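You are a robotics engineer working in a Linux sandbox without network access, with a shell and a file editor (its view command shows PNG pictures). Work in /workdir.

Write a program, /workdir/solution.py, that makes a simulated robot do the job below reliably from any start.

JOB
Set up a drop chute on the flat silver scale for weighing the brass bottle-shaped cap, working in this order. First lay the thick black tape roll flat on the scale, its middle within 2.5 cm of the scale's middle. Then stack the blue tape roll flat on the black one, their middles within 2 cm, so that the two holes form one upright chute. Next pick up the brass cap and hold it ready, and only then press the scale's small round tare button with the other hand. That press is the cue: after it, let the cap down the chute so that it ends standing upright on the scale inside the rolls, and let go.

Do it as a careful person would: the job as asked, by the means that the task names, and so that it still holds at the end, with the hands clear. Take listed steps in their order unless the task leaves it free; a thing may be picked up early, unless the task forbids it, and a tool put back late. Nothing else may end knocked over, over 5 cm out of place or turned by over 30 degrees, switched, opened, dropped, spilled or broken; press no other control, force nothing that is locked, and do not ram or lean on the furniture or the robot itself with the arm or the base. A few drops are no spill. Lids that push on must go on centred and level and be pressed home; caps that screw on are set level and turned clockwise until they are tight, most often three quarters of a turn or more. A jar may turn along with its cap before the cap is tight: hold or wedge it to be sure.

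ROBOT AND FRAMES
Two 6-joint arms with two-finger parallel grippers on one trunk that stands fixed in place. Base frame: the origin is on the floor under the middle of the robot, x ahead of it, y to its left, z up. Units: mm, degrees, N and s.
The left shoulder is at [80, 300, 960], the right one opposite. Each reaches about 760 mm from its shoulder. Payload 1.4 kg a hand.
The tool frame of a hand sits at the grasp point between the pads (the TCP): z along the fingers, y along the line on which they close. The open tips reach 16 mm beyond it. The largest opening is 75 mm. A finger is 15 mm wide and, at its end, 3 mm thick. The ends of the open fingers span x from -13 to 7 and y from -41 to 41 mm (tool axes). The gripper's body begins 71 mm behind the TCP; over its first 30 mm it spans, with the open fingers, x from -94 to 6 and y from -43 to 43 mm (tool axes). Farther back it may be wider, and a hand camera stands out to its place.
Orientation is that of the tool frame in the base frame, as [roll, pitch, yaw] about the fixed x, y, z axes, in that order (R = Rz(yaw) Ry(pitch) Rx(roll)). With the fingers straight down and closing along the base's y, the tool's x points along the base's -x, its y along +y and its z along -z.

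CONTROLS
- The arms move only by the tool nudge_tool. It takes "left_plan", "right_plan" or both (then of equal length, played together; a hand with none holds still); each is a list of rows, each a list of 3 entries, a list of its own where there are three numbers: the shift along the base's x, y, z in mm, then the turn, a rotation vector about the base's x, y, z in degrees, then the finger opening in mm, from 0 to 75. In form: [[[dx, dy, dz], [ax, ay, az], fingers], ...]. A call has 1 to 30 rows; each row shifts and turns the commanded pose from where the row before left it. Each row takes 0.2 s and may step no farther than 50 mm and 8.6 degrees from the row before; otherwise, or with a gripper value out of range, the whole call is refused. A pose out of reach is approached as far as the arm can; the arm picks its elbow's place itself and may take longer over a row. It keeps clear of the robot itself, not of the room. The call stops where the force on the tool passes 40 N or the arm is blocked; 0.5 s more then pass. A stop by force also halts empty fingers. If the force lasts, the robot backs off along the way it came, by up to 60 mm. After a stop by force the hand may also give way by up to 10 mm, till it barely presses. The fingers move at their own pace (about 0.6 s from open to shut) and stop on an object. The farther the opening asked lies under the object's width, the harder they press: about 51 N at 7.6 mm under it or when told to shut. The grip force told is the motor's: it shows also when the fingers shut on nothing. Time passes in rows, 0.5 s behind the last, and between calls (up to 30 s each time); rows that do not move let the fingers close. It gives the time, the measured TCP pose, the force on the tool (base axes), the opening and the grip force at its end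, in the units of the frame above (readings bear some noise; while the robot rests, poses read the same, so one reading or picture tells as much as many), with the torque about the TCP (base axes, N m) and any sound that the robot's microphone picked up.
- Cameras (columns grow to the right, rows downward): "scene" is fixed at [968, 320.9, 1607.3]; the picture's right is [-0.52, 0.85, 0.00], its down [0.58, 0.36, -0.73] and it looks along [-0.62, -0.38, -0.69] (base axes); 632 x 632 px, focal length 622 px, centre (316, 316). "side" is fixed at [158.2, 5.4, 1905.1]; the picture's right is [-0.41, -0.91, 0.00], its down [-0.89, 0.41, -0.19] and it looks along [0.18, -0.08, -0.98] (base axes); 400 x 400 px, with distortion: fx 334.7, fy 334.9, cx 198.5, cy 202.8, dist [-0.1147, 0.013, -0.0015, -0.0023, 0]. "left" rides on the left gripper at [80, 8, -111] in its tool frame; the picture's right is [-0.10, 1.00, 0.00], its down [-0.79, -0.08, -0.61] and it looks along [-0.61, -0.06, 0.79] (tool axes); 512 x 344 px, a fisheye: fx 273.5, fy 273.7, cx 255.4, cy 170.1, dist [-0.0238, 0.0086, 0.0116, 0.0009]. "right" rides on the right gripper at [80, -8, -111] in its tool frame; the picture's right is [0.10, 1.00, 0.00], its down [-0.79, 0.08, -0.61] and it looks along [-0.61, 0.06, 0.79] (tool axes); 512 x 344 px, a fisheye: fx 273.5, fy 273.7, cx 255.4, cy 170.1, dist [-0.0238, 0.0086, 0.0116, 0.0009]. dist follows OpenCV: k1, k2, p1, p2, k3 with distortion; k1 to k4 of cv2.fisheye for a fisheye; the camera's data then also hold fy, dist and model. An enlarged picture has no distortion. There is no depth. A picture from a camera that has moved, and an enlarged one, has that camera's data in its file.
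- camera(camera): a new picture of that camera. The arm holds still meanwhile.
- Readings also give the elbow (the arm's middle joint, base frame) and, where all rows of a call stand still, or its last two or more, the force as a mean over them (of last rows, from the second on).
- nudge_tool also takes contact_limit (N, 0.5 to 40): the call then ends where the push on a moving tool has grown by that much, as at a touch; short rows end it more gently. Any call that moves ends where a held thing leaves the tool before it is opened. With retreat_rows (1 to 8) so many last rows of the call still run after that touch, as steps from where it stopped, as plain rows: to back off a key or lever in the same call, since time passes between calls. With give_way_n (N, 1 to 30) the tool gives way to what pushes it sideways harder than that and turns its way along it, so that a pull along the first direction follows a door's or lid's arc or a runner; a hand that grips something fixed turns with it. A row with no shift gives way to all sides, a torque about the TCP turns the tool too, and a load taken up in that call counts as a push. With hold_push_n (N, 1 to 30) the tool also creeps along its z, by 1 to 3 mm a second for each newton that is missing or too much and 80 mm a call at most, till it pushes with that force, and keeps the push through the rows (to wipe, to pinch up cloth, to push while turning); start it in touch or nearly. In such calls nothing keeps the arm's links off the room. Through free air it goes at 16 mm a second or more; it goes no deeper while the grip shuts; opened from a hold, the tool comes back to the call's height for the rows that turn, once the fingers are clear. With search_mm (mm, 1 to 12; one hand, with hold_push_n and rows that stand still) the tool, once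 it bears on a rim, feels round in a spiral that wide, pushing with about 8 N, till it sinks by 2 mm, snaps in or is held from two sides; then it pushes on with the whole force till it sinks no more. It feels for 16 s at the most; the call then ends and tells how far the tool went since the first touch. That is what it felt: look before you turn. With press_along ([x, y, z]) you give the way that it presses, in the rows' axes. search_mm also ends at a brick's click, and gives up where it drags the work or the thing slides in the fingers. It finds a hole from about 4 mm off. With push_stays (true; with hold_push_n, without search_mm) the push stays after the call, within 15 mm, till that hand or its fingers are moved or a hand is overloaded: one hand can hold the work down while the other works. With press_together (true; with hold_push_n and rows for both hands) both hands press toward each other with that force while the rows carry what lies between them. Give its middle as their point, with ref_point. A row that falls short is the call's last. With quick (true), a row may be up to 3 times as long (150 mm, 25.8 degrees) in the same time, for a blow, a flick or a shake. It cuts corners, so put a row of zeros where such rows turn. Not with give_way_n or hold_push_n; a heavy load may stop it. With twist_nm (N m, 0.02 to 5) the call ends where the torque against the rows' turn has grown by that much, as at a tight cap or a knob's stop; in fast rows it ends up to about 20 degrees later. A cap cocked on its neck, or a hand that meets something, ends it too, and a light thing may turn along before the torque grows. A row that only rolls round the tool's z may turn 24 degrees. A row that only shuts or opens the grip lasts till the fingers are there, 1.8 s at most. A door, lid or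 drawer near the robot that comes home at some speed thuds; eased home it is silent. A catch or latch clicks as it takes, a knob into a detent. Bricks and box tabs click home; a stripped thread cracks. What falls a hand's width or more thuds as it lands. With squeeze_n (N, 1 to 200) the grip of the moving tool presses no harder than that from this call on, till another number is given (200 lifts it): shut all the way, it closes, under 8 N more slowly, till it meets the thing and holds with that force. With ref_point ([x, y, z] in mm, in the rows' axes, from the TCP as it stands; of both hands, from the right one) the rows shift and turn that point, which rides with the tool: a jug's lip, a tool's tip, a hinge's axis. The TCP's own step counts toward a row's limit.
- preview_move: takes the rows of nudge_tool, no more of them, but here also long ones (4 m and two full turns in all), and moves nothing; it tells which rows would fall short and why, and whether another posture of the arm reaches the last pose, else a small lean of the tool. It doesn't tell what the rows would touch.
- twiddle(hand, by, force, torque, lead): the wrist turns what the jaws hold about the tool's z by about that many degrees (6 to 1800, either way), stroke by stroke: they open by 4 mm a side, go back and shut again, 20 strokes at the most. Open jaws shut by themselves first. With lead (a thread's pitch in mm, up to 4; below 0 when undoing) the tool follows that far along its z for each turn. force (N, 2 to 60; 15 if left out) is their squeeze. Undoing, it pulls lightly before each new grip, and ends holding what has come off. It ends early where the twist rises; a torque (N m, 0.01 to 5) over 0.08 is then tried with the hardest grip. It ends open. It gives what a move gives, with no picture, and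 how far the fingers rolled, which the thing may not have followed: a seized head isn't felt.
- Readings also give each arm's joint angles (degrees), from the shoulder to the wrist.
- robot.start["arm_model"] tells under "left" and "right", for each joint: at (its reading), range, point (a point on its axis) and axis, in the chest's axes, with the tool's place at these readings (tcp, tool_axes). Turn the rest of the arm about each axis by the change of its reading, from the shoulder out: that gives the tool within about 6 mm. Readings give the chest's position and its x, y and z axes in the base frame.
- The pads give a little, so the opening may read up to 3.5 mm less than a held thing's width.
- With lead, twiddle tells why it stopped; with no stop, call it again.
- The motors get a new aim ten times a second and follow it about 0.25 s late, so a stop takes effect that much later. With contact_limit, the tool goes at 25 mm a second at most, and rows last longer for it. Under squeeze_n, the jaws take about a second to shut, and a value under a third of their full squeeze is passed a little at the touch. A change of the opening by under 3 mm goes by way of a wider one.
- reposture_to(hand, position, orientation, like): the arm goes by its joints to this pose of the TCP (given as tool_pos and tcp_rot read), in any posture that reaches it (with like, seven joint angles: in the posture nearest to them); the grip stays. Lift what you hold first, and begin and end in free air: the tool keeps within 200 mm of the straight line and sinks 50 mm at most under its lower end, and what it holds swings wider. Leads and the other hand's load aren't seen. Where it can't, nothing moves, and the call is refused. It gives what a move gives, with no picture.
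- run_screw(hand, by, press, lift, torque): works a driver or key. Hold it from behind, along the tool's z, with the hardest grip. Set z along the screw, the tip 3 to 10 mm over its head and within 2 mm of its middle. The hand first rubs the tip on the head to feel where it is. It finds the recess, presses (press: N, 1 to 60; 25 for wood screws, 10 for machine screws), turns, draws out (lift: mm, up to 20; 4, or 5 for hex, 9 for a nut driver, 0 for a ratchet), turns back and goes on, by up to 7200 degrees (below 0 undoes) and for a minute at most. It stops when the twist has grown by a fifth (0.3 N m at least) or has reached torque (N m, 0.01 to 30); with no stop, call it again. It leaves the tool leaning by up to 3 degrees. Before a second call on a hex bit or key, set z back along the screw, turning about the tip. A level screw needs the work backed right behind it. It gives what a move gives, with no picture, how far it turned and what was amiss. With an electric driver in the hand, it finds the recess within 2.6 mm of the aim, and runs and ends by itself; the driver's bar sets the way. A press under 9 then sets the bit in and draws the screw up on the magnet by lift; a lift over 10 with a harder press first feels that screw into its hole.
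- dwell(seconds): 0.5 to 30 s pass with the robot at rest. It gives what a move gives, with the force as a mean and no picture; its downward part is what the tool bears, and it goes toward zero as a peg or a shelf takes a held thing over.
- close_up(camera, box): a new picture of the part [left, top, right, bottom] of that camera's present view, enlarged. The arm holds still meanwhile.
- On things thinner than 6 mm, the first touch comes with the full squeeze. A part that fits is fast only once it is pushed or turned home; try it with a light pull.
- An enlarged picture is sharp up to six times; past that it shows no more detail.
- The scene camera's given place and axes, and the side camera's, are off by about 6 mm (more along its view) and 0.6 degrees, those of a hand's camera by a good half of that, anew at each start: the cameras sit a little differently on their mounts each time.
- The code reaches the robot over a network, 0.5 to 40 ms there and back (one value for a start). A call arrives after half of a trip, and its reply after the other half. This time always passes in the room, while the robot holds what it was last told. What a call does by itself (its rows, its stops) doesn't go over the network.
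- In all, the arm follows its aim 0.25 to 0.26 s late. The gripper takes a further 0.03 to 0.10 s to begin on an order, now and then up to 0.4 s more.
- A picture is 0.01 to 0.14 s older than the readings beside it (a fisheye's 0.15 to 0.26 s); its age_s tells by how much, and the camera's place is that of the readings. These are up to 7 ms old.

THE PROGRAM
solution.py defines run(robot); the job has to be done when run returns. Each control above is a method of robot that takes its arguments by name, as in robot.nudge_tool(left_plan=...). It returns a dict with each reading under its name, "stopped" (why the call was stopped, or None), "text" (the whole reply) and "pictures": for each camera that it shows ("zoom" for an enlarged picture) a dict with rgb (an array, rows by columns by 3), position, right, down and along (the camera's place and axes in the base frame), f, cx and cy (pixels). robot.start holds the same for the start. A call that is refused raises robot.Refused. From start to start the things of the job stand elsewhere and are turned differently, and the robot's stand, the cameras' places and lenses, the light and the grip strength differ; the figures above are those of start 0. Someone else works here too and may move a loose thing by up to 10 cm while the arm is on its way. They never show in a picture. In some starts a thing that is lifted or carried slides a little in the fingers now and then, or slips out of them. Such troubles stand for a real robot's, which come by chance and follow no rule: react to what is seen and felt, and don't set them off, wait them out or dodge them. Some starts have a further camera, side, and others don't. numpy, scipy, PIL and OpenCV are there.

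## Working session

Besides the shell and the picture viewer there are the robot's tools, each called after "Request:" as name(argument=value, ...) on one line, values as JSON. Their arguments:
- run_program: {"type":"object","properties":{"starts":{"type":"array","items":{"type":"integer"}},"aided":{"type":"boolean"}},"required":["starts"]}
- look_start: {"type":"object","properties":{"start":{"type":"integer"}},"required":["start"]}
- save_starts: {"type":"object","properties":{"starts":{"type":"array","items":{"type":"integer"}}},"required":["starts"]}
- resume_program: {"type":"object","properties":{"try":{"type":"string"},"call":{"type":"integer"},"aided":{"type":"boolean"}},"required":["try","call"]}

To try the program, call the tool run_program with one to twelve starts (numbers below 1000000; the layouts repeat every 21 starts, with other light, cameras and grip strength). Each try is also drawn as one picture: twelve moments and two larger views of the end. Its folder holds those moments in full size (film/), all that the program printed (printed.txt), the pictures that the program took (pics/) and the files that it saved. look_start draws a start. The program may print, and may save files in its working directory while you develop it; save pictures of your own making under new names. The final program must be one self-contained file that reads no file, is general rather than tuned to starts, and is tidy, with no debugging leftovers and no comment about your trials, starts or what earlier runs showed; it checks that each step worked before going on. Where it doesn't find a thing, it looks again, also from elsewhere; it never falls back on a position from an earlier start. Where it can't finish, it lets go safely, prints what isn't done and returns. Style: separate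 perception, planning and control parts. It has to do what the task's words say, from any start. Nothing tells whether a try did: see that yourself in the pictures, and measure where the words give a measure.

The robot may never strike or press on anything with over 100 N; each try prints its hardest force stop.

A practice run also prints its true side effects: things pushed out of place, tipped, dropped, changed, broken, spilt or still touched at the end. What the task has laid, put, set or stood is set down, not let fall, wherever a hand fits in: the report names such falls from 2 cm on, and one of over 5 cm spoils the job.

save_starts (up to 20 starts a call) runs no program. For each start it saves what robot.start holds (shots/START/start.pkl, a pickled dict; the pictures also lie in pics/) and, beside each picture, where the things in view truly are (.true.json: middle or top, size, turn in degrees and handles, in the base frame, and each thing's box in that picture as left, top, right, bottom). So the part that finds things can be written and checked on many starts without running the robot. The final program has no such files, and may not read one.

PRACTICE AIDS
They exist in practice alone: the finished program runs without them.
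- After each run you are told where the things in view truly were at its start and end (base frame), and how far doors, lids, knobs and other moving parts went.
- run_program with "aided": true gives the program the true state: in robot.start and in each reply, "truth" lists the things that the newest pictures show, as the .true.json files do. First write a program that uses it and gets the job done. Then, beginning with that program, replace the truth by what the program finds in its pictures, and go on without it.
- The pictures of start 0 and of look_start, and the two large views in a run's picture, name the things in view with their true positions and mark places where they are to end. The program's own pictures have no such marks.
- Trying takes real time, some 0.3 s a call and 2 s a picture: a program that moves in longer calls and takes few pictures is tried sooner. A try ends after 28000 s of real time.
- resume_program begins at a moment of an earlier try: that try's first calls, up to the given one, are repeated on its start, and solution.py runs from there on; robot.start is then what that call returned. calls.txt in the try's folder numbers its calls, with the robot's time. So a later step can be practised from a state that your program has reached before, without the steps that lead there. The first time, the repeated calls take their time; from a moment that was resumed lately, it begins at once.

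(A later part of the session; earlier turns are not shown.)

```bash
cd /workdir && cat src/c_world.py src/d_planning.py
```

```text
SIDES = {"left": 1, "right": -1}
OTHER = {"left": "right", "right": "left"}
FIXED_CAMERAS = ("scene", "side")
SEEN = 0.5          # least support for a thing to count as seen where it is expected
SURE = 0.65         # least support for it to count as seen elsewhere


def gradient(function, at, indices):
    """Derivative of a pose (as shift and turn) with respect to some of its arguments."""
    here, slopes = function(at), np.zeros((6, len(at)))
    for k in indices:
        nudged = at.copy()
        nudged[k] += 0.01
        slopes[:, k] = here.offset_to(function(nudged)) / 0.01
    return slopes


class World:
    """One Gaussian estimate of the cameras' and arms' errors and of where the things are.

    An arm's error is an offset of each joint (zeroed at its rest pose), a shift at either end, a
    play that changes as it moves, and the seat of its camera.  A thing's pose is kept in the
    base frame, or in the tool frame of the hand that holds it.
    """
    REST = Pose([306.0, 300.0, 885.0], attitude(0, 0))
    ARM_ERRORS = ("joints", "ends", "play")
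    PLAY = spread(0.9, 1.0, 0.3, 0.3)
    MODEL_ERROR = spread(0.3, 0.3, 0.3, 0.2)

    def __init__(self, start):
        self.mean, self.covariance, self.blocks = np.zeros(0), np.zeros((0, 0)), {}
        self.reading = start
        self.shapes, self.origins, self.holders, self.last_seen = {}, {}, {}, {}
        chest = Pose(start["chest position"], np.transpose(start["chest axes"]))
        self.chains = {side: Chain(start["arm_model"][side], chest) for side in SIDES}
        self.rests = {side: self.chains[side].inverse((self.REST.p * [1, sign, 1])[None], self.REST.R[None])[0][0]
                      for side, sign in SIDES.items()}
        for camera in FIXED_CAMERAS:
            self.reset(camera, spread(6, 10, 0.6, 0.6))
        for side in SIDES:
            self.reset((side, "joints"), np.diag(np.square([1.2, 1.2, 1.2, 3.0, 3.0, 3.0])))
            self.reset((side, "ends"), np.diag(np.square([4.0, 4.0, 4.0, 2.0, 2.0, 2.0])))
            self.reset((side, "play"), self.PLAY)
            self.reset(side, spread(2.5, 2.5, 0.4, 0.4))

    # ---- the estimate's bookkeeping

    def reset(self, key, covariance):
        """Begin a block of the estimate anew, at zero."""
        if key not in self.blocks:
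            self.blocks[key] = len(self.mean) + np.arange(len(covariance))
            self.mean, self.covariance = (np.pad(a, (0, len(covariance))) for a in (self.mean, self.covariance))
        self.mean[self.blocks[key]] = 0
        self.fade(key, 0.0, covariance)

    def fade(self, key, keep, covariance):
        """Keep a share of what is known about a block, and add doubt."""
        block = self.blocks[key]
        self.mean[block] *= keep
        self.covariance[block] *= keep
        self.covariance[:, block] *= keep
        self.covariance[np.ix_(block, block)] += covariance

    def part(self, key, state=None):
        return (self.mean if state is None else state)[self.blocks[key]]

    def depends_on(self, key):
        """The entries of the estimate on which the pose of a camera or a thing depends."""
        side = key if key in SIDES else self.holders.get(key)
        keys = [key] + ([(side, part) for part in self.ARM_ERRORS] if side else [])
        return {index for key in keys for index in self.blocks[key]}

    # ---- arms

    def note(self, reading):
        """Take in new readings; tell how far the hands have moved since the last."""
        before = {side: self.tool_reading(side) for side in SIDES}
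        self.reading = reading
        ways = {side: np.linalg.norm(before[side].offset_to(self.tool_reading(side)) * [1, 1, 1, 4, 4, 4])
                for side in SIDES}
        for side, way in ways.items():
            keep = np.exp(-way / 200)
            self.fade((side, "play"), keep, (1 - keep ** 2) * self.PLAY)
            if self.load(side):
                self.fade(self.load(side), 1.0, (1 - keep) * spread(2, 2, 3, 3))
        return max(ways.values())

    def tool_reading(self, side):
        angles = self.reading[f"{side}_tcp_rot"]
        return Pose(self.reading[f"{side}_tool_pos"], Rotation.from_euler("xyz", angles, degrees=True).as_matrix())

    def posture(self, side):
        return np.array(self.reading[f"{side}_joint angles"])[Chain.JOINTS]

    def opening(self, side):
        return self.reading[f"{side}_width"]

    def tool(self, side, state=None):
        """Where the hand truly is."""
        joints, ends, play = (self.part((side, part), state) for part in self.ARM_ERRORS)
        q, rest, read = self.posture(side), self.rests[side], self.tool_reading(side)
        p, R = self.chains[side].forward(np.array([q + joints, q, rest + joints, rest]))[:2]
        tool = Pose(read.p + p[0] - p[1] - p[2] + p[3] + ends[:3], R[0] @ R[1].T @ read.R)
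        return tool.moved(play[:3], play[3:]) @ Pose(ends[3:])

    def postures_for(self, side, tools):
        """The joint readings at which the hand truly has these poses, and whether each is reached."""
        joints, ends, play = (self.part((side, part)) for part in self.ARM_ERRORS)
        chain, rest = self.chains[side], self.rests[side]
        shift = ends[:3] + play[:3] - chain.pose(rest + joints).p + chain.pose(rest).p
        q, reached = chain.inverse(np.array([tool.to_world(-ends[3:]) for tool in tools]) - shift,
                                   turn(-play[3:]) @ np.array([tool.R for tool in tools]))
        return q - joints, reached

    def outline_parts(self, side, tool=None):
        """Convex clouds of points that cover an arm, its hand first: as it is, or with the hand at tool."""
        q = self.postures_for(side, [tool])[0][0] if tool else self.posture(side)
        hand, tool = Hand(self.opening(side)), tool or self.tool(side)
        joints = self.chains[side].forward(q)[2]
        links = [np.vstack([a + Chain.GIRTH, b + Chain.GIRTH]) for a, b in zip(joints[1:], joints[2:])]
        return [tool.to_world(part) for part in (*hand.convex_parts(), hand.CAMERA)] + links

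    # ---- things

    def pose(self, name, state=None):
        offset = self.part(name, state)
        pose = self.origins[name].moved(offset[:3], offset[3:])
        return self.tool(self.holders[name], state) @ pose if self.holders[name] else pose

    def thing(self, name):
        return Thing(self.shapes[name], self.pose(name))

    def things(self, but=()):
        return [self.thing(name) for name in self.shapes if name not in but]

    def load(self, side):
        """Name of the thing in a hand, or None."""
        return next((name for name in self.shapes if self.holders[name] == side), None)

    def put(self, name, thing, covariance):
        """Take a thing to lie here, whatever was thought before."""
        self.shapes[name], self.origins[name], self.holders[name] = thing.shape, thing.pose, None
        self.reset(name, covariance)

    def rested(self, thing, eye):
        """A thing seen from an eye, shifted along the line of sight to where it rests on something."""
        others, sight = self.things(), unit(thing.middle - eye)
        depths = np.arange(-40.0, 41.0)
        hulls = thing.hull + depths[:, None, None] * sight
        gaps = np.min([hulls[..., 2] - BENCH_Z] + [other.distance(hulls) for other in others], 0).min(1)
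        thing = thing.moved(depths[np.argmin(np.abs(gaps) + 0.05 * np.abs(depths))] * sight)
        levels = [BENCH_Z] + [other.top[2] for other in others if other.distance(thing.hull).min() < 5]
        level = min(levels, key=lambda level: abs(level - thing.pose.p[2]))
        if thing.pose.lean < 5 and abs(level - thing.pose.p[2]) < 8:
            return Thing(thing.shape, Pose([*thing.pose.p[:2], level], turn(bearing(thing.pose.R[:, 0]) * UP)))
        return thing

    def forget(self, name):
        if name in self.shapes:
            self.last_seen[name] = self.thing(name).middle
            del self.shapes[name]

    def take(self, name, side):
        """A thing goes with this hand from now on."""
        def in_hand(state):
            return self.tool(side, state).inverse() @ self.pose(name, state)

        change = np.eye(len(self.mean))
        change[self.blocks[name]] = gradient(in_hand, self.mean, self.depends_on(name) | self.depends_on(side))
        self.origins[name], self.holders[name] = in_hand(self.mean), side
        self.mean[self.blocks[name]] = 0
        self.covariance = change @ self.covariance @ change.T
        self.fade(name, 1.0, spread(2, 2, 2, 2))
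        self.fade((side, "play"), 1.0, spread(1, 2, 0.5, 0.1))

    # ---- pictures

    def camera(self, camera, told, state=None):
        """Where a camera truly is, given where it is told to be."""
        offset = self.part(camera, state)
        if camera in SIDES:
            seat = self.tool_reading(camera).inverse() @ told
            return self.tool(camera, state) @ seat.moved(offset[:3], offset[3:])
        return told.moved(offset[:3], offset[3:])

    def view(self, camera, picture):
        """A picture from the camera's true place, with the robot masked."""
        view = View(picture)
        view = view.at(self.camera(camera, view.told))
        for side in SIDES:
            parts = self.outline_parts(side)
            view.hide(parts[:Hand.PARTS] if side == camera else parts, 2.5 if side == camera else 10)
        return view

    def as_seen(self, camera, view, pose):
        """A pose that depends on the estimate, as it appears in a view whose camera is taken as given."""
        return lambda state: view.pose @ self.camera(camera, view.told, state).inverse() @ pose(state)

    def weigh(self, sighting, seen, indices):
        """Correct the estimate by a sighting, unless the two are at odds; tell which."""
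        state, rows = self.mean, sighting.rows
        for _ in range(2):
            slopes = rows @ gradient(seen, state, indices)
            miss = (sighting.misses - rows @ sighting.thing.pose.offset_to(seen(state))
                    + slopes @ (state - self.mean))
            noise = slopes @ self.covariance @ slopes.T + rows @ self.MODEL_ERROR @ rows.T + np.eye(6)
            gain = np.linalg.solve(noise, slopes @ self.covariance).T
            state = self.mean + gain @ miss
        if miss @ np.linalg.solve(noise, miss) > 35:
            return False
        self.mean, self.covariance = state, self.covariance - gain @ noise @ gain.T
        return True

    def sight(self, camera, view, name):
        """Look for a thing near its expected place and learn from it.

        Gives its support: 0 if it isn't there, and None if the picture cannot tell.
        """
        view = view.at(self.camera(camera, view.told))
        seen = self.as_seen(camera, view, lambda state: self.pose(name, state))
        indices = self.depends_on(camera) | self.depends_on(name)
        slopes = gradient(seen, self.mean, indices)
        thing, others = self.thing(name), self.things(but=[name])
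        sighting = track(view, thing, slopes @ self.covariance @ slopes.T, others)
        if sighting is None:
            return None
        if sighting.support >= (SEEN if sighting.share > 0.45 else SURE):
            if self.weigh(sighting, seen, indices):
                return sighting.support
            large = thing.shape.size * view.pixels_per_mm(thing.middle) > 50
            if sighting.merit > SURE and large and thing.shape is not START_BUTTON:
                self.fade(name, 1.0, spread(6, 6, 8, 8) if self.holders[name] else spread(20, 0.3, 0.2, 4))
                if self.weigh(sighting, seen, indices):
                    return sighting.support
        return 0.0 if Edges(view, thing, others).share > 0.45 else None

    def sight_swung(self, side, picture):
        """Look for a hand's load at all angles to which it may have swung between the pads."""
        name, view = self.load(side), self.view(side, picture)
        thing, tool, others = self.thing(name), self.tool(side), self.things(but=[name])
        pinch = Pose(tool.to_world(Hand.PINCH))
        swings = [pinch.moved(0, angle * tool.R[:, 1]) @ pinch.inverse() for angle in range(-96, 97, 8)]
        sightings = [Sighting(view, Thing(thing.shape, swing @ thing.pose), spread(4, 4, 4, 4), others)
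                     for swing in swings]
        best = max(sightings, key=lambda sighting: sighting.merit)
        if best.merit < SEEN:
            return False
        self.origins[name] = tool.inverse() @ best.thing.pose
        self.reset(name, spread(3, 3, 4, 4))
        return bool(self.sight(side, view, name))

    def sight_fingers(self, side, picture):
        """Learn how a hand's camera sits from where it sees the fingers."""
        view = View(picture)
        view = view.at(self.camera(side, view.told))
        seen = self.as_seen(side, view, lambda state: self.tool(side, state))
        slopes = gradient(seen, self.mean, self.blocks[side])
        fingers = Thing(Hand(self.opening(side)), self.tool(side))
        sighting = track(view, fingers, slopes @ self.covariance @ slopes.T, [])
        if sighting and sighting.support >= SEEN:
            self.weigh(sighting, seen, self.blocks[side])

    def observe(self, camera, picture):
        """Learn from a picture; give the support of each thing whose place it shows."""
        def prominence(name):
            thing = self.thing(name)
            return Edges(view, thing, self.things(but=[name])).share ** 2 * view.pixels_per_mm(thing.middle)

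        view = self.view(camera, picture)
        supports = {name: self.sight(camera, view, name) for name in sorted(self.shapes, key=prominence)[::-1]}
        return {name: support for name, support in supports.items() if support is not None}


# =============================================================================
# Planning
# =============================================================================

class Setback(Exception):
    """A step has not worked.  The job goes on from a fresh look."""


class Grips:
    """The ways to take a thing or to touch a spot: tool poses in its frame, all facing along +x.

    The hand comes straight down by rise, with the fingers at the given opening.
    """

    def __init__(self, poses, opening, rise, widths=None):
        self.poses, self.opening, self.rise, self.widths = poses, opening, rise, widths


def with_tip_at(tip, tilt):
    R = attitude(0, tilt)
    return Pose(np.asarray(tip) - R @ Hand.TIP, R)


def wall_pinches(roll):
    """One finger inside a roll and one outside, as deep as the pads fit against the curved wall."""
    poses = []
    for tilt, side in itertools.product(range(20, 71, 5), (1, -1)):
        slope, ahead = np.tan(np.radians(tilt)), 11 * np.cos(np.radians(tilt))
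        depth = min(roll.height - 7, (34 - ahead) / slope, 30)
        tip = [(depth * slope - ahead) / 2, side * (roll.HOLE + roll.radius - 2) / 2, roll.height - depth]
        poses.append(with_tip_at(tip, tilt))
    return Grips(poses, 46, 50, (14, 27))


def neck_pinches():
    """The cap by its neck: nothing lower stays above the chute's rim."""
    return Grips([with_tip_at([1 + (tilt - 40) / 6, 0, 66.5], tilt) for tilt in range(30, 81, 5)], 40, 45, (9, 24))


def fingertip_touches():
    """The shut fingers with their lowest point on the spot."""
    poses, corners = [], np.array([Hand.TIP, Hand.TIP - [11, 0, 0]])
    for tilt, roll in itertools.product(range(20, 71, 5), (0, 40, -40, 80, -80)):
        R = attitude(0, tilt) @ turn([0, 0, roll])
        share = np.clip(0.5 - 1.2 * R[2, 0], 0, 1)
        poses.append(Pose(-R @ (share * corners[0] + (1 - share) * corners[1]), R))
    return Grips(poses, 0, 40)


GRIPS = {BLACK_ROLL: wall_pinches(BLACK_ROLL), BLUE_ROLL: wall_pinches(BLUE_ROLL), CAP: neck_pinches()}
TOUCHES = fingertip_touches()


def facing(pose):
    """The azimuth towards which a hand at this pose faces."""
    return bearing(pose.R[:, 1]) - 90


def axis_frame(pose):
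    """The frame of a round thing, without the turn about its own axis."""
    return Pose(pose.p, turn(unit(np.cross(UP, pose.R[:, 2])) * pose.lean))


def free_spots(world, name, homes):
    """Places of the bench with good room for a thing, on the lines between places where things have stood."""
    shape, others = world.shapes[name], world.things(but=[name])
    spots = {tuple(np.round(a + share * (b - a)))
             for a, b in itertools.combinations(homes, 2) for share in (0, 0.2, 0.4, 0.6, 0.8, 1)}
    return [spot for spot in np.array(sorted(spots))
            if all(other.distance(shape.hull + spot).min() > 20 for other in others)]


class Planner:
    """Chooses poses and paths for one hand, among the things and the other arm.

    The other hand is where it is now, or at other_at.  A jitter above 0 varies the choices.
    """
    BESIDE_BUTTONS = 370.0      # the bench is free this far to the sides of its start buttons

    def __init__(self, world, side, other_at=None):
        self.world, self.side, self.chain, self.other_at = world, side, world.chains[side], other_at
        self.jitter, self.dice = 0.0, np.random.default_rng(0)

    def other_arm(self):
        parts = self.world.outline_parts(OTHER[self.side], self.other_at)
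        links = [np.linspace(part[:8], part[8:], 8).reshape(-1, 3) for part in parts[Hand.PARTS + 2:]]
        return cKDTree(np.vstack(parts[:Hand.PARTS + 2] + links))

    def free_span(self):
        """The least and greatest y between which no other equipment stands."""
        ys = [thing.pose.p[1] + sign * (self.BESIDE_BUTTONS if thing.shape is START_BUTTON else 110)
              for thing in self.world.things() for sign in (1, -1)]
        return min(ys + [-430]), max(ys + [430])

    def rooms(self, tools, q, opening, but=(), load=None):
        """Free room (mm) at each pose, between each part of the hand and each obstacle.

        Near the fingertips, whose place is known best, less room counts as enough.
        """
        p, R = np.array([tool.p for tool in tools]), np.array([tool.R for tool in tools])
        fingers = Hand(opening).finger_points()
        clouds = [(fingers, np.interp(fingers[:, 2], [-50, -10], [0, 8])),
                  (np.vstack([Hand.BODY, Hand.WRIST, Hand.CAMERA]), 0.0)]
        if load is not None:
            clouds.append((load, 0.0))
        things, (right, left), rooms, coarse = self.world.things(but), self.free_span(), [], []
        for cloud, allowance in clouds:
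            points = cloud @ R.transpose(0, 2, 1) + p[:, None]
            rooms += [(thing.distance(points) + allowance).min(1) for thing in things]
            rooms.append((points[..., 2] - BENCH_Z + allowance).min(1))
            rooms.append(np.minimum(left - points[..., 1], points[..., 1] - right).min(1))
            coarse.append(points[:, ::5])
        joints = self.chain.forward(q)[2]
        forearm = np.linspace(joints[:, 2], joints[:, 4], 6, axis=1)
        other = self.other_arm()
        rooms.append(other.query(np.concatenate(coarse, 1), distance_upper_bound=150)[0].min(1) - 40)
        rooms.append(other.query(forearm, distance_upper_bound=200)[0].min(1) - 70)
        return np.transpose(rooms)

    def costs(self, tools, opening, rise, but=()):
        """How tight each pose and the one rise above it are, for the joints and for room."""
        costs = self.jitter * self.dice.random(len(tools))
        for lift in (0.0, rise):
            alive = np.flatnonzero(np.isfinite(costs))
            if len(alive):
                q, reached = self.world.postures_for(self.side, [tools[k].moved(lift * UP) for k in alive])
                slack = np.where(reached, self.chain.slack(q), -1)
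                costs[alive] += np.where(slack > 2, np.exp(-slack / 4) + 0.02 * ((q[:, 4] - 90) / 45) ** 2, np.inf)
        alive = np.flatnonzero(np.isfinite(costs))
        for lift in (0.0, rise / 3) if len(alive) else ():
            lifted = [tools[k].moved(lift * UP) for k in alive]
            rooms = self.rooms(lifted, self.world.postures_for(self.side, lifted)[0], opening, but)
            costs[alive] += np.where(rooms.min(1) > 4, np.exp(-np.maximum(rooms, 0) / 6).sum(1), np.inf)
        return costs

    def options(self, frame, poses, opening, rise, but=()):
        """For each of these poses in a frame: the cost and the tool pose at its best azimuth."""
        azimuths = bearing(frame.p - self.chain.shoulder) + np.arange(-70, 71, 7)
        tools = [frame @ Pose([0, 0, 0], turn(azimuth * UP)) @ pose for pose in poses for azimuth in azimuths]
        costs = self.costs(tools, opening, rise, but).reshape(len(poses), -1)
        return costs.min(1), [tools[k * len(azimuths) + best] for k, best in enumerate(costs.argmin(1))]

    def pick(self, name, pose, spot, rise):
        """The cost and tool pose of the best grip on a thing at a pose that also serves to set it on a spot."""
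        grips = GRIPS[self.world.shapes[name]]
        costs, tools = self.options(axis_frame(pose), grips.poses, grips.opening, grips.rise, [name])
        costs += self.options(Pose(spot), grips.poses, grips.opening, rise, [name])[0]
        costs += [0.05 * ((180 - grip.lean - 35) / 30) ** 2 for grip in grips.poses]
        return costs.min(), tools[costs.argmin()]

    def pick_lying_cap(self):
        """The cost and tool pose of the best pinch across the neck of the cap as it lies."""
        cap, grips = self.world.pose(CAP.name), GRIPS[CAP]
        attitudes = [attitude(bearing(sign * cap.R[:, 2]), tilt) for sign in (1, -1) for tilt in range(-10, 46, 5)]
        tools = [Pose(cap.to_world(73 * UP) - R @ Hand.PINCH, R) for R in attitudes]
        costs = self.costs(tools, grips.opening, 80, [CAP.name]) + [0.3 * R[:, 2] @ cap.R[:, 2] + 0.3 for R in attitudes]
        return costs.min(), tools[costs.argmin()]

    def grip(self, azimuth=0.0, lean=0.0):
        """The hand's pose, facing azimuth, when its load stands on the origin and leans forward by lean."""
        name = self.world.load(self.side)
        grip = self.world.pose(name).inverse() @ self.world.tool(self.side)
        stand = Pose(self.world.shapes[name].radius * abs(np.sin(np.radians(lean))) * UP,
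                     turn(azimuth * UP) @ turn([0, lean, 0]) @ turn(-facing(grip) * UP))
        return stand @ grip

    def place(self, spot, rise):
        """The cost of the best way to stand the load on a spot, with the azimuth and lean for its grip."""
        name, leans = self.world.load(self.side), np.array([0, 6, -6, 12, -12])
        costs, tools = self.options(Pose(spot), [self.grip(0, lean) for lean in leans],
                                    GRIPS[self.world.shapes[name]].opening, rise, [name])
        costs += np.abs(leans) / 6
        return costs.min(), facing(tools[costs.argmin()]), leans[costs.argmin()]

    def waits(self, point):
        """Poses at which the hand holds its load low beside a point and well clear, the handiest first."""
        name = self.world.load(self.side)
        here, grip = self.world.thing(name), self.grip()
        spots = [point + 40 * UP + reach * heading(angle)
                 for reach in (120, 160, 200, 260, 330) for angle in range(0, 360, 20)]
        spots.sort(key=lambda spot: np.linalg.norm(spot - here.pose.p) + 2 * np.linalg.norm(spot - point))
        tools = [Pose(spot, turn(bearing(spot - self.chain.shoulder) * UP)) @ grip for spot in spots]
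        q, reached = self.world.postures_for(self.side, tools)
        rooms = self.rooms(tools, q, self.world.opening(self.side), [name], grip.to_local(here.shape.hull))
        good = reached & (self.chain.slack(q) > 4) & (rooms.min(1) > 25) & (rooms[:, -2:].min(1) > 45)
        front = min(thing.pose.p[0] for thing in self.world.things())
        return [tool for tool, spot, fits in zip(tools, spots, good) if fits and spot[0] > front - 10]

    def touch(self, point, but=()):
        """The cost and tool pose of the best way to put the fingertips on a point."""
        costs, tools = self.options(Pose(point), TOUCHES.poses, TOUCHES.opening, TOUCHES.rise, but)
        costs += [0.05 * ((180 - pose.lean - 35) / 30) ** 2 + 0.15 * abs(pose.R[2, 1]) for pose in TOUCHES.poses]
        return costs.min(), tools[costs.argmin()]

    def swing(self, start, goal):
        """Close-set poses from start to goal, going round the shoulder as the arm does."""
        pivot = Pose(self.chain.shoulder)
        start, goal = pivot.inverse() @ start, pivot.inverse() @ goal
        angle = bearing(goal.p) - bearing(start.p)
        rest = start.offset_to(Pose([0, 0, 0], turn(-angle * UP)) @ goal)
        count = int(max(np.linalg.norm(goal.p - start.p) / 10, abs(angle), np.linalg.norm(rest[3:]) / 2)) + 1
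        return [pivot @ Pose([0, 0, 0], turn(s * angle * UP)) @ start.moved(s * rest[:3], s * rest[3:])
                for s in np.linspace(0, 1, count + 1)]

    def route(self, goal):
        """The lowest path from here to goal that leaves good room, else the roomiest; None if all are tight."""
        start, name = self.world.tool(self.side), self.world.load(self.side)
        load = start.to_local(self.world.thing(name).hull) if name else None
        best = (6.0, None)
        for rise, draw_in in itertools.product((None, 0, 25, 50, 80, 120, 170), (0, 60)):
            stops = [start, goal]
            if rise is not None:
                level = max(start.p[2], goal.p[2]) + rise
                stops[1:1] = [end.moved((level - end.p[2]) * UP
                                        + draw_in * heading(bearing(self.chain.shoulder - end.p))) for end in stops]
            path = [pose for a, b in zip(stops, stops[1:]) for pose in self.swing(a, b)]
            q, reached = self.world.postures_for(self.side, path)
            slack = self.chain.slack(q)
            if reached.all() and slack.min() > min(slack[0], slack[-1], 2) - 1:
                rooms = self.rooms(path, q, self.world.opening(self.side), [name], load)
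                way = [np.linalg.norm([pose.p - end.p for pose in path], axis=1)[:, None] for end in (start, goal)]
                wanted = np.minimum(np.minimum(rooms[0] + 0.2 * way[0], rooms[-1] + 0.2 * way[1]), 25) - 2
                merit = 20 + (rooms - wanted).min()
                if merit >= 20:
                    return path
                if merit > best[0]:
                    best = (merit, path)
        return best[1]
```

```bash
cd /workdir && cat src/e_control.py
```

```text
# =============================================================================
# Control
# =============================================================================

STILL = np.zeros(6)
LIGHT_SQUEEZE, FULL_SQUEEZE = 6, 200


class Arm:
    """Moves one hand to true poses, and passes every reading on to the world."""
    MM_PER_DEGREE = 5.0

    def __init__(self, robot, world, side):
        self.robot, self.world, self.side = robot, world, side
        self.planner = Planner(world, side)
        self.opening, self.sounds = 75.0, ""

    @property
    def tool(self):
        return self.world.tool(self.side)

    def send(self, steps, **limits):
        """Run steps of six numbers each; a stop or a lost load is a setback."""
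        rows = [[step[:3], step[3:], self.opening] for step in np.array(steps).tolist()]
        for first in range(0, len(rows), 30):
            reply = self.robot.nudge_tool(**{f"{self.side}_plan": rows[first:first + 30]}, **limits)
            self.world.note(reply)
            self.sounds += str(reply.get("heard") or "")
            for side in SIDES:
                name = self.world.load(side)
                if name and self.world.opening(side) < GRIPS[self.world.shapes[name]].widths[0] - 4:
                    self.world.forget(name)
                    raise Setback(f"the {name} has slipped out of the fingers")
            if reply["stopped"]:
                raise Setback(f"the {self.side} hand was {reply['stopped']}")

    def follow(self, path, stride):
        """Go along a path of true poses, easing into and out of it, and come to rest."""
        q = self.world.postures_for(self.side, path)[0]
        poses = [Pose(*pose) for pose in zip(*self.planner.chain.forward(q)[:2])]
        legs = np.array([a.offset_to(b) for a, b in zip(poses, poses[1:])])
        turns = np.maximum(np.linalg.norm(legs[:, 3:], axis=1), np.abs(np.diff(q, axis=0)).max(1))
        ends = np.cumsum(np.maximum(np.linalg.norm(legs[:, :3], axis=1), self.MM_PER_DEGREE * turns) + 1e-6)
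        for count in itertools.count(1):
            paces = np.minimum(np.minimum(np.arange(1, count + 1), np.arange(count, 0, -1)), 4) * stride / 4
            if paces.sum() >= ends[-1]:
                break
        stops = [poses[0]]
        for mark in np.interp(np.cumsum(paces) * ends[-1] / paces.sum(), np.r_[0, ends], np.arange(len(poses))):
            k = min(int(mark), len(legs) - 1)
            stops.append(poses[k].moved(*((mark - k) * legs[k]).reshape(2, 3)))
        self.send([a.offset_to(b) for a, b in zip(stops, stops[1:])] + [STILL] * 3)

    def move(self, goal, stride=16.0):
        """Go a short, direct way."""
        self.follow(self.planner.swing(self.tool, goal), stride)

    def descend(self, goal, tolerance):
        """Come down to a pose by halves, and never back up: a reversal makes the soft joints jump."""
        for _ in range(9):
            miss = self.tool.offset_to(goal)
            height = -miss[2]
            if max(np.linalg.norm(miss[:2]), height, np.linalg.norm(miss[3:])) < tolerance:
                return
            self.move(goal.moved(min(height, max(height / 2 - 3, 0)) * UP))

    def travel(self, goal):
        """Go to a pose by a free way."""
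        path = self.planner.route(goal)
        if path is None:
            raise Setback(f"there is no free way for the {self.side} hand")
        self.follow(path, 24 if self.world.load(self.side) else 33)
        self.rise(goal.p[2])

    def rise(self, height):
        """Go straight up, as far as the arm reaches."""
        for _ in range(2):
            path = self.planner.swing(self.tool, Pose([*self.tool.p[:2], height], self.tool.R))
            q, reached = self.world.postures_for(self.side, path)
            slack = self.planner.chain.slack(q)
            count = np.cumprod(reached & (slack > min(slack[0], 2) - 1)).sum()
            if count > 1 and self.tool.p[2] < height - 9:
                self.follow(path[:count], 20)

    def push_down(self, point, newtons):
        """Press a point of the hand or its load straight down; give the share of the way that it went."""
        step = newtons * self.planner.chain.yielding(self.world.posture(self.side), point)
        before = self.tool.p[2]
        count = int(np.linalg.norm(step[:3]) / 8) + 1
        self.send([step / count] * count + [STILL] * 2)
        return (self.tool.p[2] - before) / step[2]

    def set_fingers(self, opening, **limits):
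        if opening != self.opening or limits:
            self.opening = float(opening)
            self.send([STILL] * 3, **limits)


class Eyes:
    """Takes pictures, and finds the things in them."""

    def __init__(self, robot, world):
        self.robot, self.world = robot, world
        self.fixed = [camera for camera in FIXED_CAMERAS if camera in robot.start["pictures"]]
        self.lenses = {camera: View(robot.start["pictures"][camera]) for camera in self.fixed}

    def picture(self, camera):
        """A picture taken with the arms at rest."""
        for _ in range(4):
            reply = self.robot.camera(camera=camera)
            if self.world.note(reply) < 2.0:
                break
            self.world.note(self.robot.dwell(seconds=0.5))
        return reply["pictures"][camera]

    def pictures(self, *hands):
        return {camera: self.picture(camera) for camera in (*self.fixed, *hands)}

    def close_up(self, camera, view, point, radius):
        """An enlarged picture of what lies within radius of a point of a view."""
        half = np.clip(radius * view.pixels_per_mm(point), view.size.max() / 12, view.size.min() / 2)
        middle = np.clip(view.project(point), half, view.size - half)
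        box = np.r_[np.ceil(middle - half), np.floor(middle + half)]
        reply = self.robot.close_up(camera=camera, box=[int(side) for side in box])
        self.world.note(reply)
        return reply["pictures"]["zoom"]

    def look(self, camera):
        return self.world.observe(camera, self.picture(camera))

    def look_closely(self, camera, thing):
        lens = self.lenses[camera]
        view = lens.at(self.world.camera(camera, lens.told))
        return self.world.observe(camera, self.close_up(camera, view, thing.middle, thing.shape.size + 40))

    def stances(self, shape, fallen):
        """How a thing may rest, as far as its outline tells: as it should, and as after a fall."""
        turns = {SCALE: range(0, 180, 6), START_BUTTON: range(0, 90, 15)}.get(shape, [0])
        levels = [BENCH_Z] + [thing.top[2] for thing in self.world.things()
                              if thing.shape is BLACK_ROLL and shape is BLUE_ROLL]
        yield [Thing(shape, Pose(level * UP, turn(angle * UP))) for angle in turns for level in levels]
        if fallen and shape is CAP:
            yield [Thing(CAP, Pose((BENCH_Z + CAP.radius) * UP - 39 * heading(angle), turn(90 * heading(angle + 90))))
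                   for angle in np.arange(0.0, 360, 15)]
        elif fallen and isinstance(shape, Roll):
            yield [Thing(shape, Pose((BENCH_Z + lean) * UP, turn(lean * heading(angle))))
                   for lean in (15, 30) for angle in np.arange(0.0, 360, 45)]

    def find(self, name, shape, pictures, fallen=False, near=None):
        """Search pictures for a thing, and check the place on which they agree best in an enlarged one."""
        views = {camera: self.world.view(camera, picture) for camera, picture in pictures.items()}
        others = self.world.things()
        for camera, view in views.items():
            likely = [self.world.rested(thing, view.pose.p) for stances in self.stances(shape, fallen)
                      for thing in search(view, stances, others, near)]
            ratings = {thing: agreement(views.values(), thing, others) for thing in likely}
            likely = sorted((thing for thing in likely if ratings[thing] > 0), key=ratings.get, reverse=True)
            while likely:
                here = [thing for thing in likely if np.linalg.norm(thing.middle - likely[0].middle) < 30]
                likely = [thing for thing in likely if thing not in here]
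                zoom = self.world.view(camera, self.close_up(camera, view, here[0].middle, shape.size + 30))
                totals = {thing: ratings[thing] + 2 * agreement([zoom], thing, others) for thing in here}
                best = max(here, key=totals.get)
                if totals[best] > 0.5:
                    self.world.put(name, best, spread(12, 3, 4, 4) if best.pose.lean else spread(12, 0.3, 0.1, 4))
                    self.world.sight(camera, zoom, name)
                    return True
        return False
```

```bash
cd /workdir && cat src/f_job.py; cat dev/hook.py
```

```text
# =============================================================================
# The job
# =============================================================================

LOOSE = {shape.name: shape for shape in (BLUE_ROLL, BLACK_ROLL, CAP, SCALE)}
FIXTURES = {f"start button {k}": START_BUTTON for k in (1, 2)}
BLACK, BLUE_ONE, BRASS, PAN = BLACK_ROLL.name, BLUE_ROLL.name, CAP.name, SCALE.name


class Job:
    """Looks how things stand, does the first step that is still open, and so on until none is left."""
    MOST_SETBACKS = 14
    OVER_CHUTE = BLACK_ROLL.height + BLUE_ROLL.height + 16
    # Where a hand looks from, and waits: x, y (mirrored for the right hand), z, azimuth and tilt.
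    OUTLOOKS = [(290, 360, 1085, -12, 30), (330, 170, 1090, -25, 25), (330, 340, 1100, 20, 35),
                (470, 250, 1100, -15, 42), (230, 330, 1080, -40, 12)]

    def __init__(self, robot):
        self.robot, self.world = robot, World(robot.start)
        self.eyes = Eyes(robot, self.world)
        self.arms = {side: Arm(robot, self.world, side) for side in SIDES}
        self.homes, self.weighed = [], False

    # ---- knowing how things stand

    def hunt(self, shapes, pictures, fallen=False):
        """Search pictures all over for those of the things whose place is not known."""
        for name, shape in shapes.items():
            if name not in self.world.shapes:
                self.eyes.find(name, shape, pictures, fallen)

    def find_again(self, name, pictures):
        """Search for a thing around where it was last seen."""
        self.world.forget(name)
        return self.eyes.find(name, LOOSE[name], pictures, True, self.world.last_seen[name])

    def check(self, side, *needed):
        """Look whether all lies where it is thought to, and search for what doesn't.

        The hand's camera is trusted to miss only its load and the needed things, which are near it.
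        """
        scene, hand = self.eyes.look("scene"), self.eyes.look(side) if side else {}
        for name in [name for name in LOOSE if name in self.world.shapes and not self.is_covered(name)]:
            thing, near = self.world.thing(name), hand.get(name) if name in needed else None
            if self.world.holders[name]:
                if hand.get(name) == 0 and self.world.holders[name] == side:
                    self.world.sight_swung(side, self.eyes.picture(side))
            elif near == 0 or (scene.get(name) == 0 and not hand.get(name)):
                seen = any(self.eyes.look_closely(camera, thing).get(name) for camera in self.eyes.fixed)
                if (near == 0 or not seen) and not self.find_again(name, self.eyes.pictures(*filter(None, [side]))):
                    if seen or name not in needed:
                        self.world.put(name, thing, spread(3, 0.5, 0.3, 1))
        for name in needed:
            if name not in self.world.shapes:
                raise Setback(f"the {name} is not to be seen")

    def lost(self):
        return [name for name in LOOSE if name not in self.world.shapes]

    def survey(self):
        """With empty hands: make sure of every thing's place, from further outlooks if need be."""
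        for outlook in self.OUTLOOKS:
            for side in SIDES:
                self.park(side, outlook)
            with contextlib.suppress(Setback):
                self.check(None, *LOOSE)
            if self.lost():
                pictures = self.eyes.pictures(*SIDES)
                for name in self.lost():
                    if name in self.world.last_seen:
                        self.find_again(name, pictures)
                self.look_into_chute(pictures)
                self.hunt(LOOSE, pictures)
                self.hunt(LOOSE, pictures, fallen=True)
            if not self.lost():
                break
        for side in SIDES:
            self.park(side)
        self.homes = self.homes or [np.r_[thing.pose.p[:2], BENCH_Z] for thing in self.world.things(FIXTURES)]

    def look_into_chute(self, pictures):
        """Too little shows of a cap in the chute for a search: try it there."""
        if self.lost() == [BRASS] and self.is_covered(BLACK):
            cap = Thing(CAP, Pose(self.chute_floor()))
            self.world.put(BRASS, cap, spread(10, 0.3, 0.1, 0.1))
            looks = [self.eyes.look_closely(camera, cap) for camera in self.eyes.fixed]
            looks += [self.world.observe(side, pictures[side]) for side in SIDES]
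            if not any(look.get(BRASS) for look in looks):
                del self.world.shapes[BRASS]

    def rests_on(self, name, base, tolerance):
        if name not in self.world.shapes or base not in self.world.shapes or self.world.holders[name]:
            return False
        pose, top = self.world.pose(name), self.world.thing(base).top
        return pose.lean < 5 and abs(pose.p[2] - top[2]) < 6 and np.linalg.norm((pose.p - top)[:2]) < tolerance

    def is_covered(self, name):
        return name == BLACK and self.rests_on(BLUE_ONE, name, 45)

    def chute_floor(self):
        middle = (self.world.pose(BLACK).p + self.world.pose(BLUE_ONE).p) / 2
        return np.r_[middle[:2], self.world.thing(PAN).top[2]]

    def button(self):
        return self.world.pose(PAN).to_world(SCALE.BUTTON)

    def cap_is_in(self):
        return (self.rests_on(BRASS, PAN, 60)
                and np.linalg.norm(self.world.pose(BRASS).p - self.chute_floor()) < Roll.HOLE - 12)

    def in_the_way(self, name, base):
        """The name of a thing that lies on a roll or on the place where the roll is to go, or None."""
        roll, spot = self.world.thing(name), self.world.thing(base).top
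        for other in {BLACK: (BRASS, BLUE_ONE), BLUE_ONE: (BRASS,)}[name]:
            thing = self.world.thing(other)
            for middle in [spot] + [roll.middle] * int(thing.middle[2] > roll.middle[2]):
                if np.linalg.norm((thing.hull - middle)[:, :2], axis=1).min() < roll.shape.radius - 2:
                    return other
        return None

    # ---- single actions

    def outlook(self, side, outlook=OUTLOOKS[0]):
        x, y, z, azimuth, tilt = outlook
        return Pose([x, SIDES[side] * y, z], attitude(SIDES[side] * azimuth, tilt))

    def park(self, side, outlook=OUTLOOKS[0]):
        goal = self.outlook(side, outlook)
        if np.linalg.norm(self.arms[side].tool.p - goal.p) > 30:
            self.arms[side].travel(goal)

    def best_pick(self, name, pose, spot, rise, burdens=None):
        """The cost, arm and tool pose of the best grip to bring a thing to a spot; burdens add to a hand's cost."""
        plans = []
        for side, arm in self.arms.items():
            cost, tool = arm.planner.pick(name, pose, spot, rise)
            plans.append((cost + (burdens[side] if burdens else 0), arm, tool))
        return min(plans, key=lambda plan: plan[0])

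    def take_hold(self, arm, name, tool, **limits):
        """Bring the open fingers to a grip on a thing, by sight, and shut them."""
        grips, planned = GRIPS[LOOSE[name]], self.world.pose(name)

        def goal(height):
            shift = self.world.pose(name).p - planned.p
            if np.linalg.norm(shift) > 15 or np.linalg.norm(self.world.pose(name).R[:, 2] - planned.R[:, 2]) > 0.15:
                raise Setback(f"the {name} has moved")
            return tool.moved(shift + height * UP)

        arm.set_fingers(grips.opening)
        arm.travel(goal(grips.rise + 10))
        for _ in range(3):
            self.check(arm.side, name)
            arm.descend(goal(grips.rise - 20), 3.0)
            self.check(arm.side, name)
            arm.descend(goal(0), 2.0)
            self.eyes.look(arm.side)
            arm.descend(goal(0), 2.0)
            if arm.tool.p[2] > goal(-3.5).p[2]:
                break
            arm.rise(goal(grips.rise).p[2])
        else:
            raise Setback(f"the fingers do not come to rest at the {name}")
        arm.set_fingers(0, **limits)
        if not grips.widths[0] < self.world.opening(arm.side) < grips.widths[1]:
            arm.set_fingers(grips.opening, squeeze_n=FULL_SQUEEZE)
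            raise Setback(f"the fingers have missed the {name}")
        self.world.take(name, arm.side)

    def pick_up(self, arm, name, tool):
        self.take_hold(arm, name, tool)
        arm.rise(arm.tool.p[2] + 35)
        self.check(arm.side)

    def set_down(self, arm, spot, rise, *bases):
        """Stand the load on spot(), coming down by rise, and draw the hand back."""
        name = self.world.load(arm.side)

        def above(height):
            return Pose(spot() + height * UP) @ arm.planner.grip(azimuth, lean)

        for _ in range(4):
            cost, azimuth, lean = arm.planner.place(spot(), rise)
            if not np.isfinite(cost):
                raise Setback(f"there is no room to set the {name} down as it is held")
            aimed = above(rise + 6)
            arm.travel(aimed)
            self.check(arm.side, *bases)
            change = aimed.offset_to(above(rise + 6))
            if np.linalg.norm(change[:3]) < 15 and np.linalg.norm(change[3:]) < 6:
                break
        else:
            raise Setback(f"the {name} or its place keeps moving")
        arm.descend(above(rise), 4.0)
        arm.descend(above(12), 3.0)
        self.eyes.look(arm.side)
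        arm.descend(above(5), 3.0)
        arm.move(above(-1), 8)
        self.let_go(arm, spot()[2])
        self.check(arm.side, name)
        self.park(arm.side)

    def let_go(self, arm, level):
        """Feel that the load rests on a level, open the fingers, and lift them clear."""
        name = self.world.load(arm.side)
        for _ in range(8):
            if (arm.push_down(self.world.pose(name).p, 1.2) < 0.4
                    and self.world.thing(name).hull[:, 2].min() < level + 5):
                break
        else:
            raise Setback(f"the {name} has not come to rest")
        place = Pose([*self.world.pose(name).p[:2], level])
        self.world.put(name, Thing(LOOSE[name], place), spread(4, 0.3, 0.1, 0.1))
        arm.set_fingers(GRIPS[LOOSE[name]].opening)
        arm.rise(arm.tool.p[2] + 50)

    def put_aside(self, arm):
        """Set the load down on the handiest free place of the bench."""
        name = self.world.load(arm.side)
        spot = min(free_spots(self.world, name, self.homes), default=None, key=lambda spot: (
            arm.planner.place(spot, 30)[0] + np.linalg.norm(spot - self.world.pose(name).p) / 400))
        if spot is None:
            raise Setback(f"there is no free place for the {name}")
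        self.set_down(arm, lambda: spot, 30)

    def shift(self, name, onward=lambda spot: 0):
        """Move a thing to the free place of the bench that is handiest, counting the onward cost from there."""
        plans = [(*self.best_pick(name, self.world.pose(name), spot, 30), spot)
                 for spot in free_spots(self.world, name, self.homes)]
        plans = [(cost + onward(spot), arm, tool, spot) for cost, arm, tool, spot in plans if np.isfinite(cost)]
        cost, arm, tool, spot = min(plans, key=lambda plan: plan[0], default=(np.inf, None, None, None))
        if not np.isfinite(cost):
            raise Setback(f"no grip reaches the {name}")
        self.pick_up(arm, name, tool)
        self.set_down(arm, lambda: spot, 30)

    def fetch(self, name, spot, rise, burdens=None):
        """Pick a thing up for a spot, if need be by way of another place of the bench; give the arm."""
        def plan(pose):
            return self.best_pick(name, pose, spot, rise, burdens)

        cost, arm, tool = plan(self.world.pose(name))
        if not np.isfinite(cost):
            self.shift(name, lambda via: plan(Pose(via))[0])
            cost, arm, tool = plan(self.world.pose(name))
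        if not np.isfinite(cost):
            raise Setback(f"no grip reaches the {name}")
        self.pick_up(arm, name, tool)
        return arm

    def stand_up(self):
        """Lift the fallen cap by a light pinch on its neck, so that it swings upright, and set it down."""
        plans = [(*arm.planner.pick_lying_cap(), arm) for arm in self.arms.values()]
        cost, tool, arm = min(plans, key=lambda plan: plan[0])
        if not np.isfinite(cost):
            raise Setback("no grip reaches the fallen cap")
        self.take_hold(arm, BRASS, tool, squeeze_n=LIGHT_SQUEEZE)
        arm.rise(arm.tool.p[2] + 80)
        arm.set_fingers(0, squeeze_n=FULL_SQUEEZE)
        self.world.sight_swung(arm.side, self.eyes.picture(arm.side))
        self.put_aside(arm)

    def hold_ready(self, holder, presser):
        """Bring the cap near the chute, out of the way to the button; give the tool pose for the press."""
        apart = self.outlook(holder.side)
        cost, tool = Planner(self.world, presser.side, apart).touch(self.button(), [BRASS])
        if not np.isfinite(cost):
            raise Setback("the tare button is out of reach")
        for ready in Planner(self.world, holder.side, tool).waits(self.chute_floor())[:8] + [apart]:
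            if (holder.planner.route(ready)
                    and Planner(self.world, presser.side, ready).route(tool.moved(TOUCHES.rise * UP))):
                holder.travel(ready)
                return tool
        raise Setback("the hands are in each other's way")

    def press_tare(self, holder, arm):
        """Press the tare button with one arm while the other holds the cap ready."""
        def goal(height):
            if np.linalg.norm(self.button() - aimed) > 15:
                raise Setback("the scale has moved")
            return tool.moved(self.button() - aimed + height * UP)

        arm.set_fingers(0)
        aimed, tool = self.button(), self.hold_ready(holder, arm)
        arm.travel(goal(TOUCHES.rise + 10))
        for _ in range(3):
            self.check(arm.side, PAN)
            arm.sounds = ""
            for height in (18, 4):
                arm.descend(goal(height), 2.0)
                self.eyes.look(arm.side)
            arm.move(goal(-1.5), 8)
            arm.push_down(self.button(), 7.0)
            arm.push_down(self.button(), -7.0)
            arm.rise(goal(TOUCHES.rise).p[2])
            if "click" in arm.sounds:
                self.park(arm.side)
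                return
        self.world.forget(PAN)
        raise Setback("the tare button has not clicked")

    def clear_hands(self):
        """Get both hands empty and up, the empty one first."""
        for arm in sorted(self.arms.values(), key=lambda arm: self.world.load(arm.side) is not None):
            if self.world.load(arm.side):
                arm.rise(arm.tool.p[2] + 20)
                self.check(arm.side)
                self.put_aside(arm)
            else:
                arm.rise(BENCH_Z + 140)
                self.park(arm.side)
                arm.set_fingers(max(arm.opening, 40))

    # ---- the steps of the job

    def prepare(self):
        """Find the things, raise the hands, and learn the arms' errors from a first look with each."""
        pictures = self.robot.start["pictures"]
        self.hunt({**FIXTURES, **LOOSE}, {camera: pictures[camera] for camera in self.eyes.fixed})
        for camera in self.eyes.fixed:
            self.world.observe(camera, pictures[camera])
        for side in SIDES:
            self.world.sight_fingers(side, pictures[side])
        for side, arm in self.arms.items():
            arm.rise(BENCH_Z + 125)
            self.park(side)
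            picture = self.eyes.picture(side)
            self.world.sight_fingers(side, picture)
            self.world.observe(side, picture)
        if not all(name in self.world.shapes for name in FIXTURES):
            self.hunt(FIXTURES, {side: self.eyes.picture(side) for side in SIDES})

    def stack(self, name, base):
        def spot():
            return self.world.thing(base).top

        self.weighed = False
        other = self.in_the_way(name, base)
        if other == BRASS and self.world.pose(BRASS).lean > 45:
            self.stand_up()
        elif other:
            self.shift(other)
        else:
            self.set_down(self.fetch(name, spot(), 30), spot, 30, base)

    def weigh_cap(self):
        self.weighed = False
        if self.world.pose(BRASS).lean > 45:
            self.stand_up()
            return
        presses = {side: self.arms[OTHER[side]].planner.touch(self.button(), [BRASS])[0] for side in SIDES}
        holder = self.fetch(BRASS, self.chute_floor(), self.OVER_CHUTE, presses)
        self.press_tare(holder, self.arms[OTHER[holder.side]])
        self.set_down(holder, self.chute_floor, self.OVER_CHUTE, BLUE_ONE)
        self.weighed = True

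    def open_steps(self):
        """What is still to do, in order: in words, and as an action."""
        steps = [("laying the black roll on the scale", lambda: self.stack(BLACK, PAN)),
                 ("stacking the blue roll on the black one", lambda: self.stack(BLUE_ONE, BLACK)),
                 ("taring the scale and letting the cap down the chute", self.weigh_cap)]
        if not self.rests_on(BLACK, PAN, 18):
            return steps
        if not self.rests_on(BLUE_ONE, BLACK, 13):
            return steps[1:]
        return [] if self.weighed and self.cap_is_in() else steps[2:]

    def work(self):
        """Go through the open steps; each setback is followed by a fresh look and other choices."""
        setbacks = []
        for _ in range(2 * self.MOST_SETBACKS):
            try:
                if setbacks:
                    self.clear_hands()
                self.survey()
                steps = self.open_steps()
                if not steps or self.lost() or len(setbacks) >= self.MOST_SETBACKS:
                    return
                steps[0][1]()
            except (Setback, self.robot.Refused) as setback:
                print(f"Setback: {setback}.")
                setbacks.append(str(setback))
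                for arm in self.arms.values():
                    arm.planner.jitter = 0.15 * (setbacks.count(setbacks[-1]) - 1)

    def do(self):
        with contextlib.suppress(Setback, self.robot.Refused):
            self.prepare()
        self.work()
        for name in self.lost():
            print(f"The {name} cannot be found.")
        undone = [words for words, _ in self.open_steps()]
        print("Not done: " + "; ".join(undone) + "." if undone else
              "Done: the cap stands upright in the chute on the tared scale.")


def run(robot):
    Job(robot).do()


# ---- development instrumentation
import pickle as _pickle, time as _time, traceback as _tb
from PIL import Image as _Image
_LOG = []; _N = [0]; _TRUTH = {}; _SNAP = []
_NAMES = {'black roll': 'duct tape', 'blue roll': 'masking tape', 'scale': 'parts scale', 'brass cap': 'brass master cap'}
def _f(v, n=1): return '[' + ' '.join(f'{x:.{n}f}' for x in np.ravel(v)) + ']'
def _log(*a): _LOG.append(f'{_N[0]:3d} ' + ' '.join(str(x) for x in a))
class _Robot:
    def __init__(s, r): s.r = r; s.start = r.start; s.Refused = r.Refused; s.last = r.start; s.truth(r.start)
    def truth(s, reply):
        for t in reply.get('truth') or []: _TRUTH[t['name']] = t
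    def __getattr__(s, name):
        def call(**k):
            reply = getattr(s.r, name)(**k); _N[0] += 1; s.truth(reply)
            if name == 'nudge_tool':
                side = 'left' if 'left_plan' in k else 'right'; rows = k[side + '_plan']
                d = np.sum([r[0] for r in rows], 0); moved = np.array(reply[side + '_tool_pos']) - s.last[side + '_tool_pos']
                extra = {a: b for a, b in reply.items() if not a.startswith(('left_', 'right_', 'chest', 'left joints', 'right joints')) and a not in ('t', 'text', 'truth', 'pictures') and not a.startswith('stopped in') and b}
                _log(f't{reply["t"]:.0f}', side[0], len(rows), 'cmd', _f(d), 'lag', _f(moved - d), 'F', _f(reply[side + '_wrist_force'], 0), 'w', rows[0][2], reply[side + '_width'], {a: b for a, b in k.items() if 'plan' not in a} or '', extra or '')
                s.last = reply
            return reply
        return call
def _draw(view, things, z, flip):
    rgb = view.rgb.copy(); rgb[view.hidden > 0, 1] += .06
    im = cv2.resize((np.clip(rgb, 0, 1) ** .8 * 255).astype(np.uint8), None, fx=z, fy=z, interpolation=cv2.INTER_CUBIC)
    for t in things:
        for p in Edges(view, t, [x for x in things if x is not t]).pixels:
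            cv2.circle(im, tuple(int(v) for v in np.round(((p + .5) * z - .5) * 8)), 7, (255, 0, 255), -1, cv2.LINE_AA, 3)
    return np.ascontiguousarray(im[::-1, ::-1]) if flip else im
_observe = World.observe
def _obs(self, camera, picture, *a, **k):
    before = {side: self.tool(side) for side in SIDES}; was = {n: self.thing(n).middle for n in self.shapes}
    _SNAP.append((_N[0], camera, _pickle.dumps({a: b for a, b in self.__dict__.items() if a in ('mean', 'covariance', 'blocks', 'holders')}), {n: (p.p, p.R) for n, p in self.origins.items()}, list(self.shapes), {a: b for a, b in self.reading.items() if a not in ('pictures', 'text')}, dict(_TRUTH)))
    r = _observe(self, camera, picture, *a, **k); o = ''
    for n in self.shapes:
        if n in r or self.holders[n]:
            o += f' {n[:3] if n in _NAMES else "b" + n[-1]}:' + (f'{r[n]:.2f}' if n in r else '-')
            t = self.thing(n)
            if n in was and np.linalg.norm(t.middle - was[n]) > 3: o += '>' + _f(t.middle - was[n], 0)
            T = _TRUTH.get(_NAMES.get(n))
            if T and (self.holders[n] or np.linalg.norm(t.middle - T['centre']) > 5): o += f'e{_f(t.middle - T["centre"], 0)}lean{t.pose.lean:.0f}/{T["tilt"]}'
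    _log('LOOK', camera, '' if picture.get('model') or picture['f'] < 900 and camera == 'scene' else 'zoom', o, 'corr ' + _f(before[camera].offset_to(self.tool(camera))) if camera in SIDES else '')
    _Image.fromarray(_draw(self.view(camera, picture), self.things(), 2, camera in SIDES)).save(f'o{_N[0]:03d}_{camera}.jpg', quality=80)
    return r
World.observe = _obs
def _wrap(cls, name, show=lambda r: ''):
    inner = getattr(cls, name)
    def outer(self, *a, **k):
        t0 = _time.time(); args = [getattr(x, 'side', x) for x in a if isinstance(x, (str, Arm))]
        if cls is Job: _log('==', name, *args)
        try: r = inner(self, *a, **k)
        except Exception as e:
            _log('!!', name, *args, repr(e)); raise
        if cls is not Job: _log('--', name, getattr(self, 'side', ''), *args, show(r), f'{_time.time() - t0:.1f}s')
        return r
    setattr(cls, name, outer)
def _tool(r): return f'cost {r[0]:.2f} at {_f(r[1].p, 0)} az {bearing(r[1].R[:, 2]):.0f} tilt {180 - r[1].lean:.0f} roll {np.degrees(np.arcsin(r[1].R[2, 1])):.0f}'
for _n in [n for n in vars(Job) if not n.startswith('_') and n in 'prepare take_hold set_down press_tare clear_hands survey stand_up put_aside shift hold_ready find_again'.split()]: _wrap(Job, _n)
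_wrap(Planner, 'pick', _tool); _wrap(Planner, 'touch', _tool); _wrap(Planner, 'pick_lying_cap', _tool); _wrap(Planner, 'place', _f); _wrap(Eyes, 'find', str); _wrap(World, 'sight_swung', str)
_run = run
def run(robot):
    t0 = _time.time()
    try: _run(_Robot(robot))
    except Exception: _LOG.append(_tb.format_exc()); print(_tb.format_exc()[-700:])
    finally:
        open('log.txt', 'w').write('\n'.join(_LOG) + '\n'); _pickle.dump(_SNAP, open('snap.pkl', 'wb'))
        print('calls', _N[0], 'real', round(_time.time() - t0), '')
```

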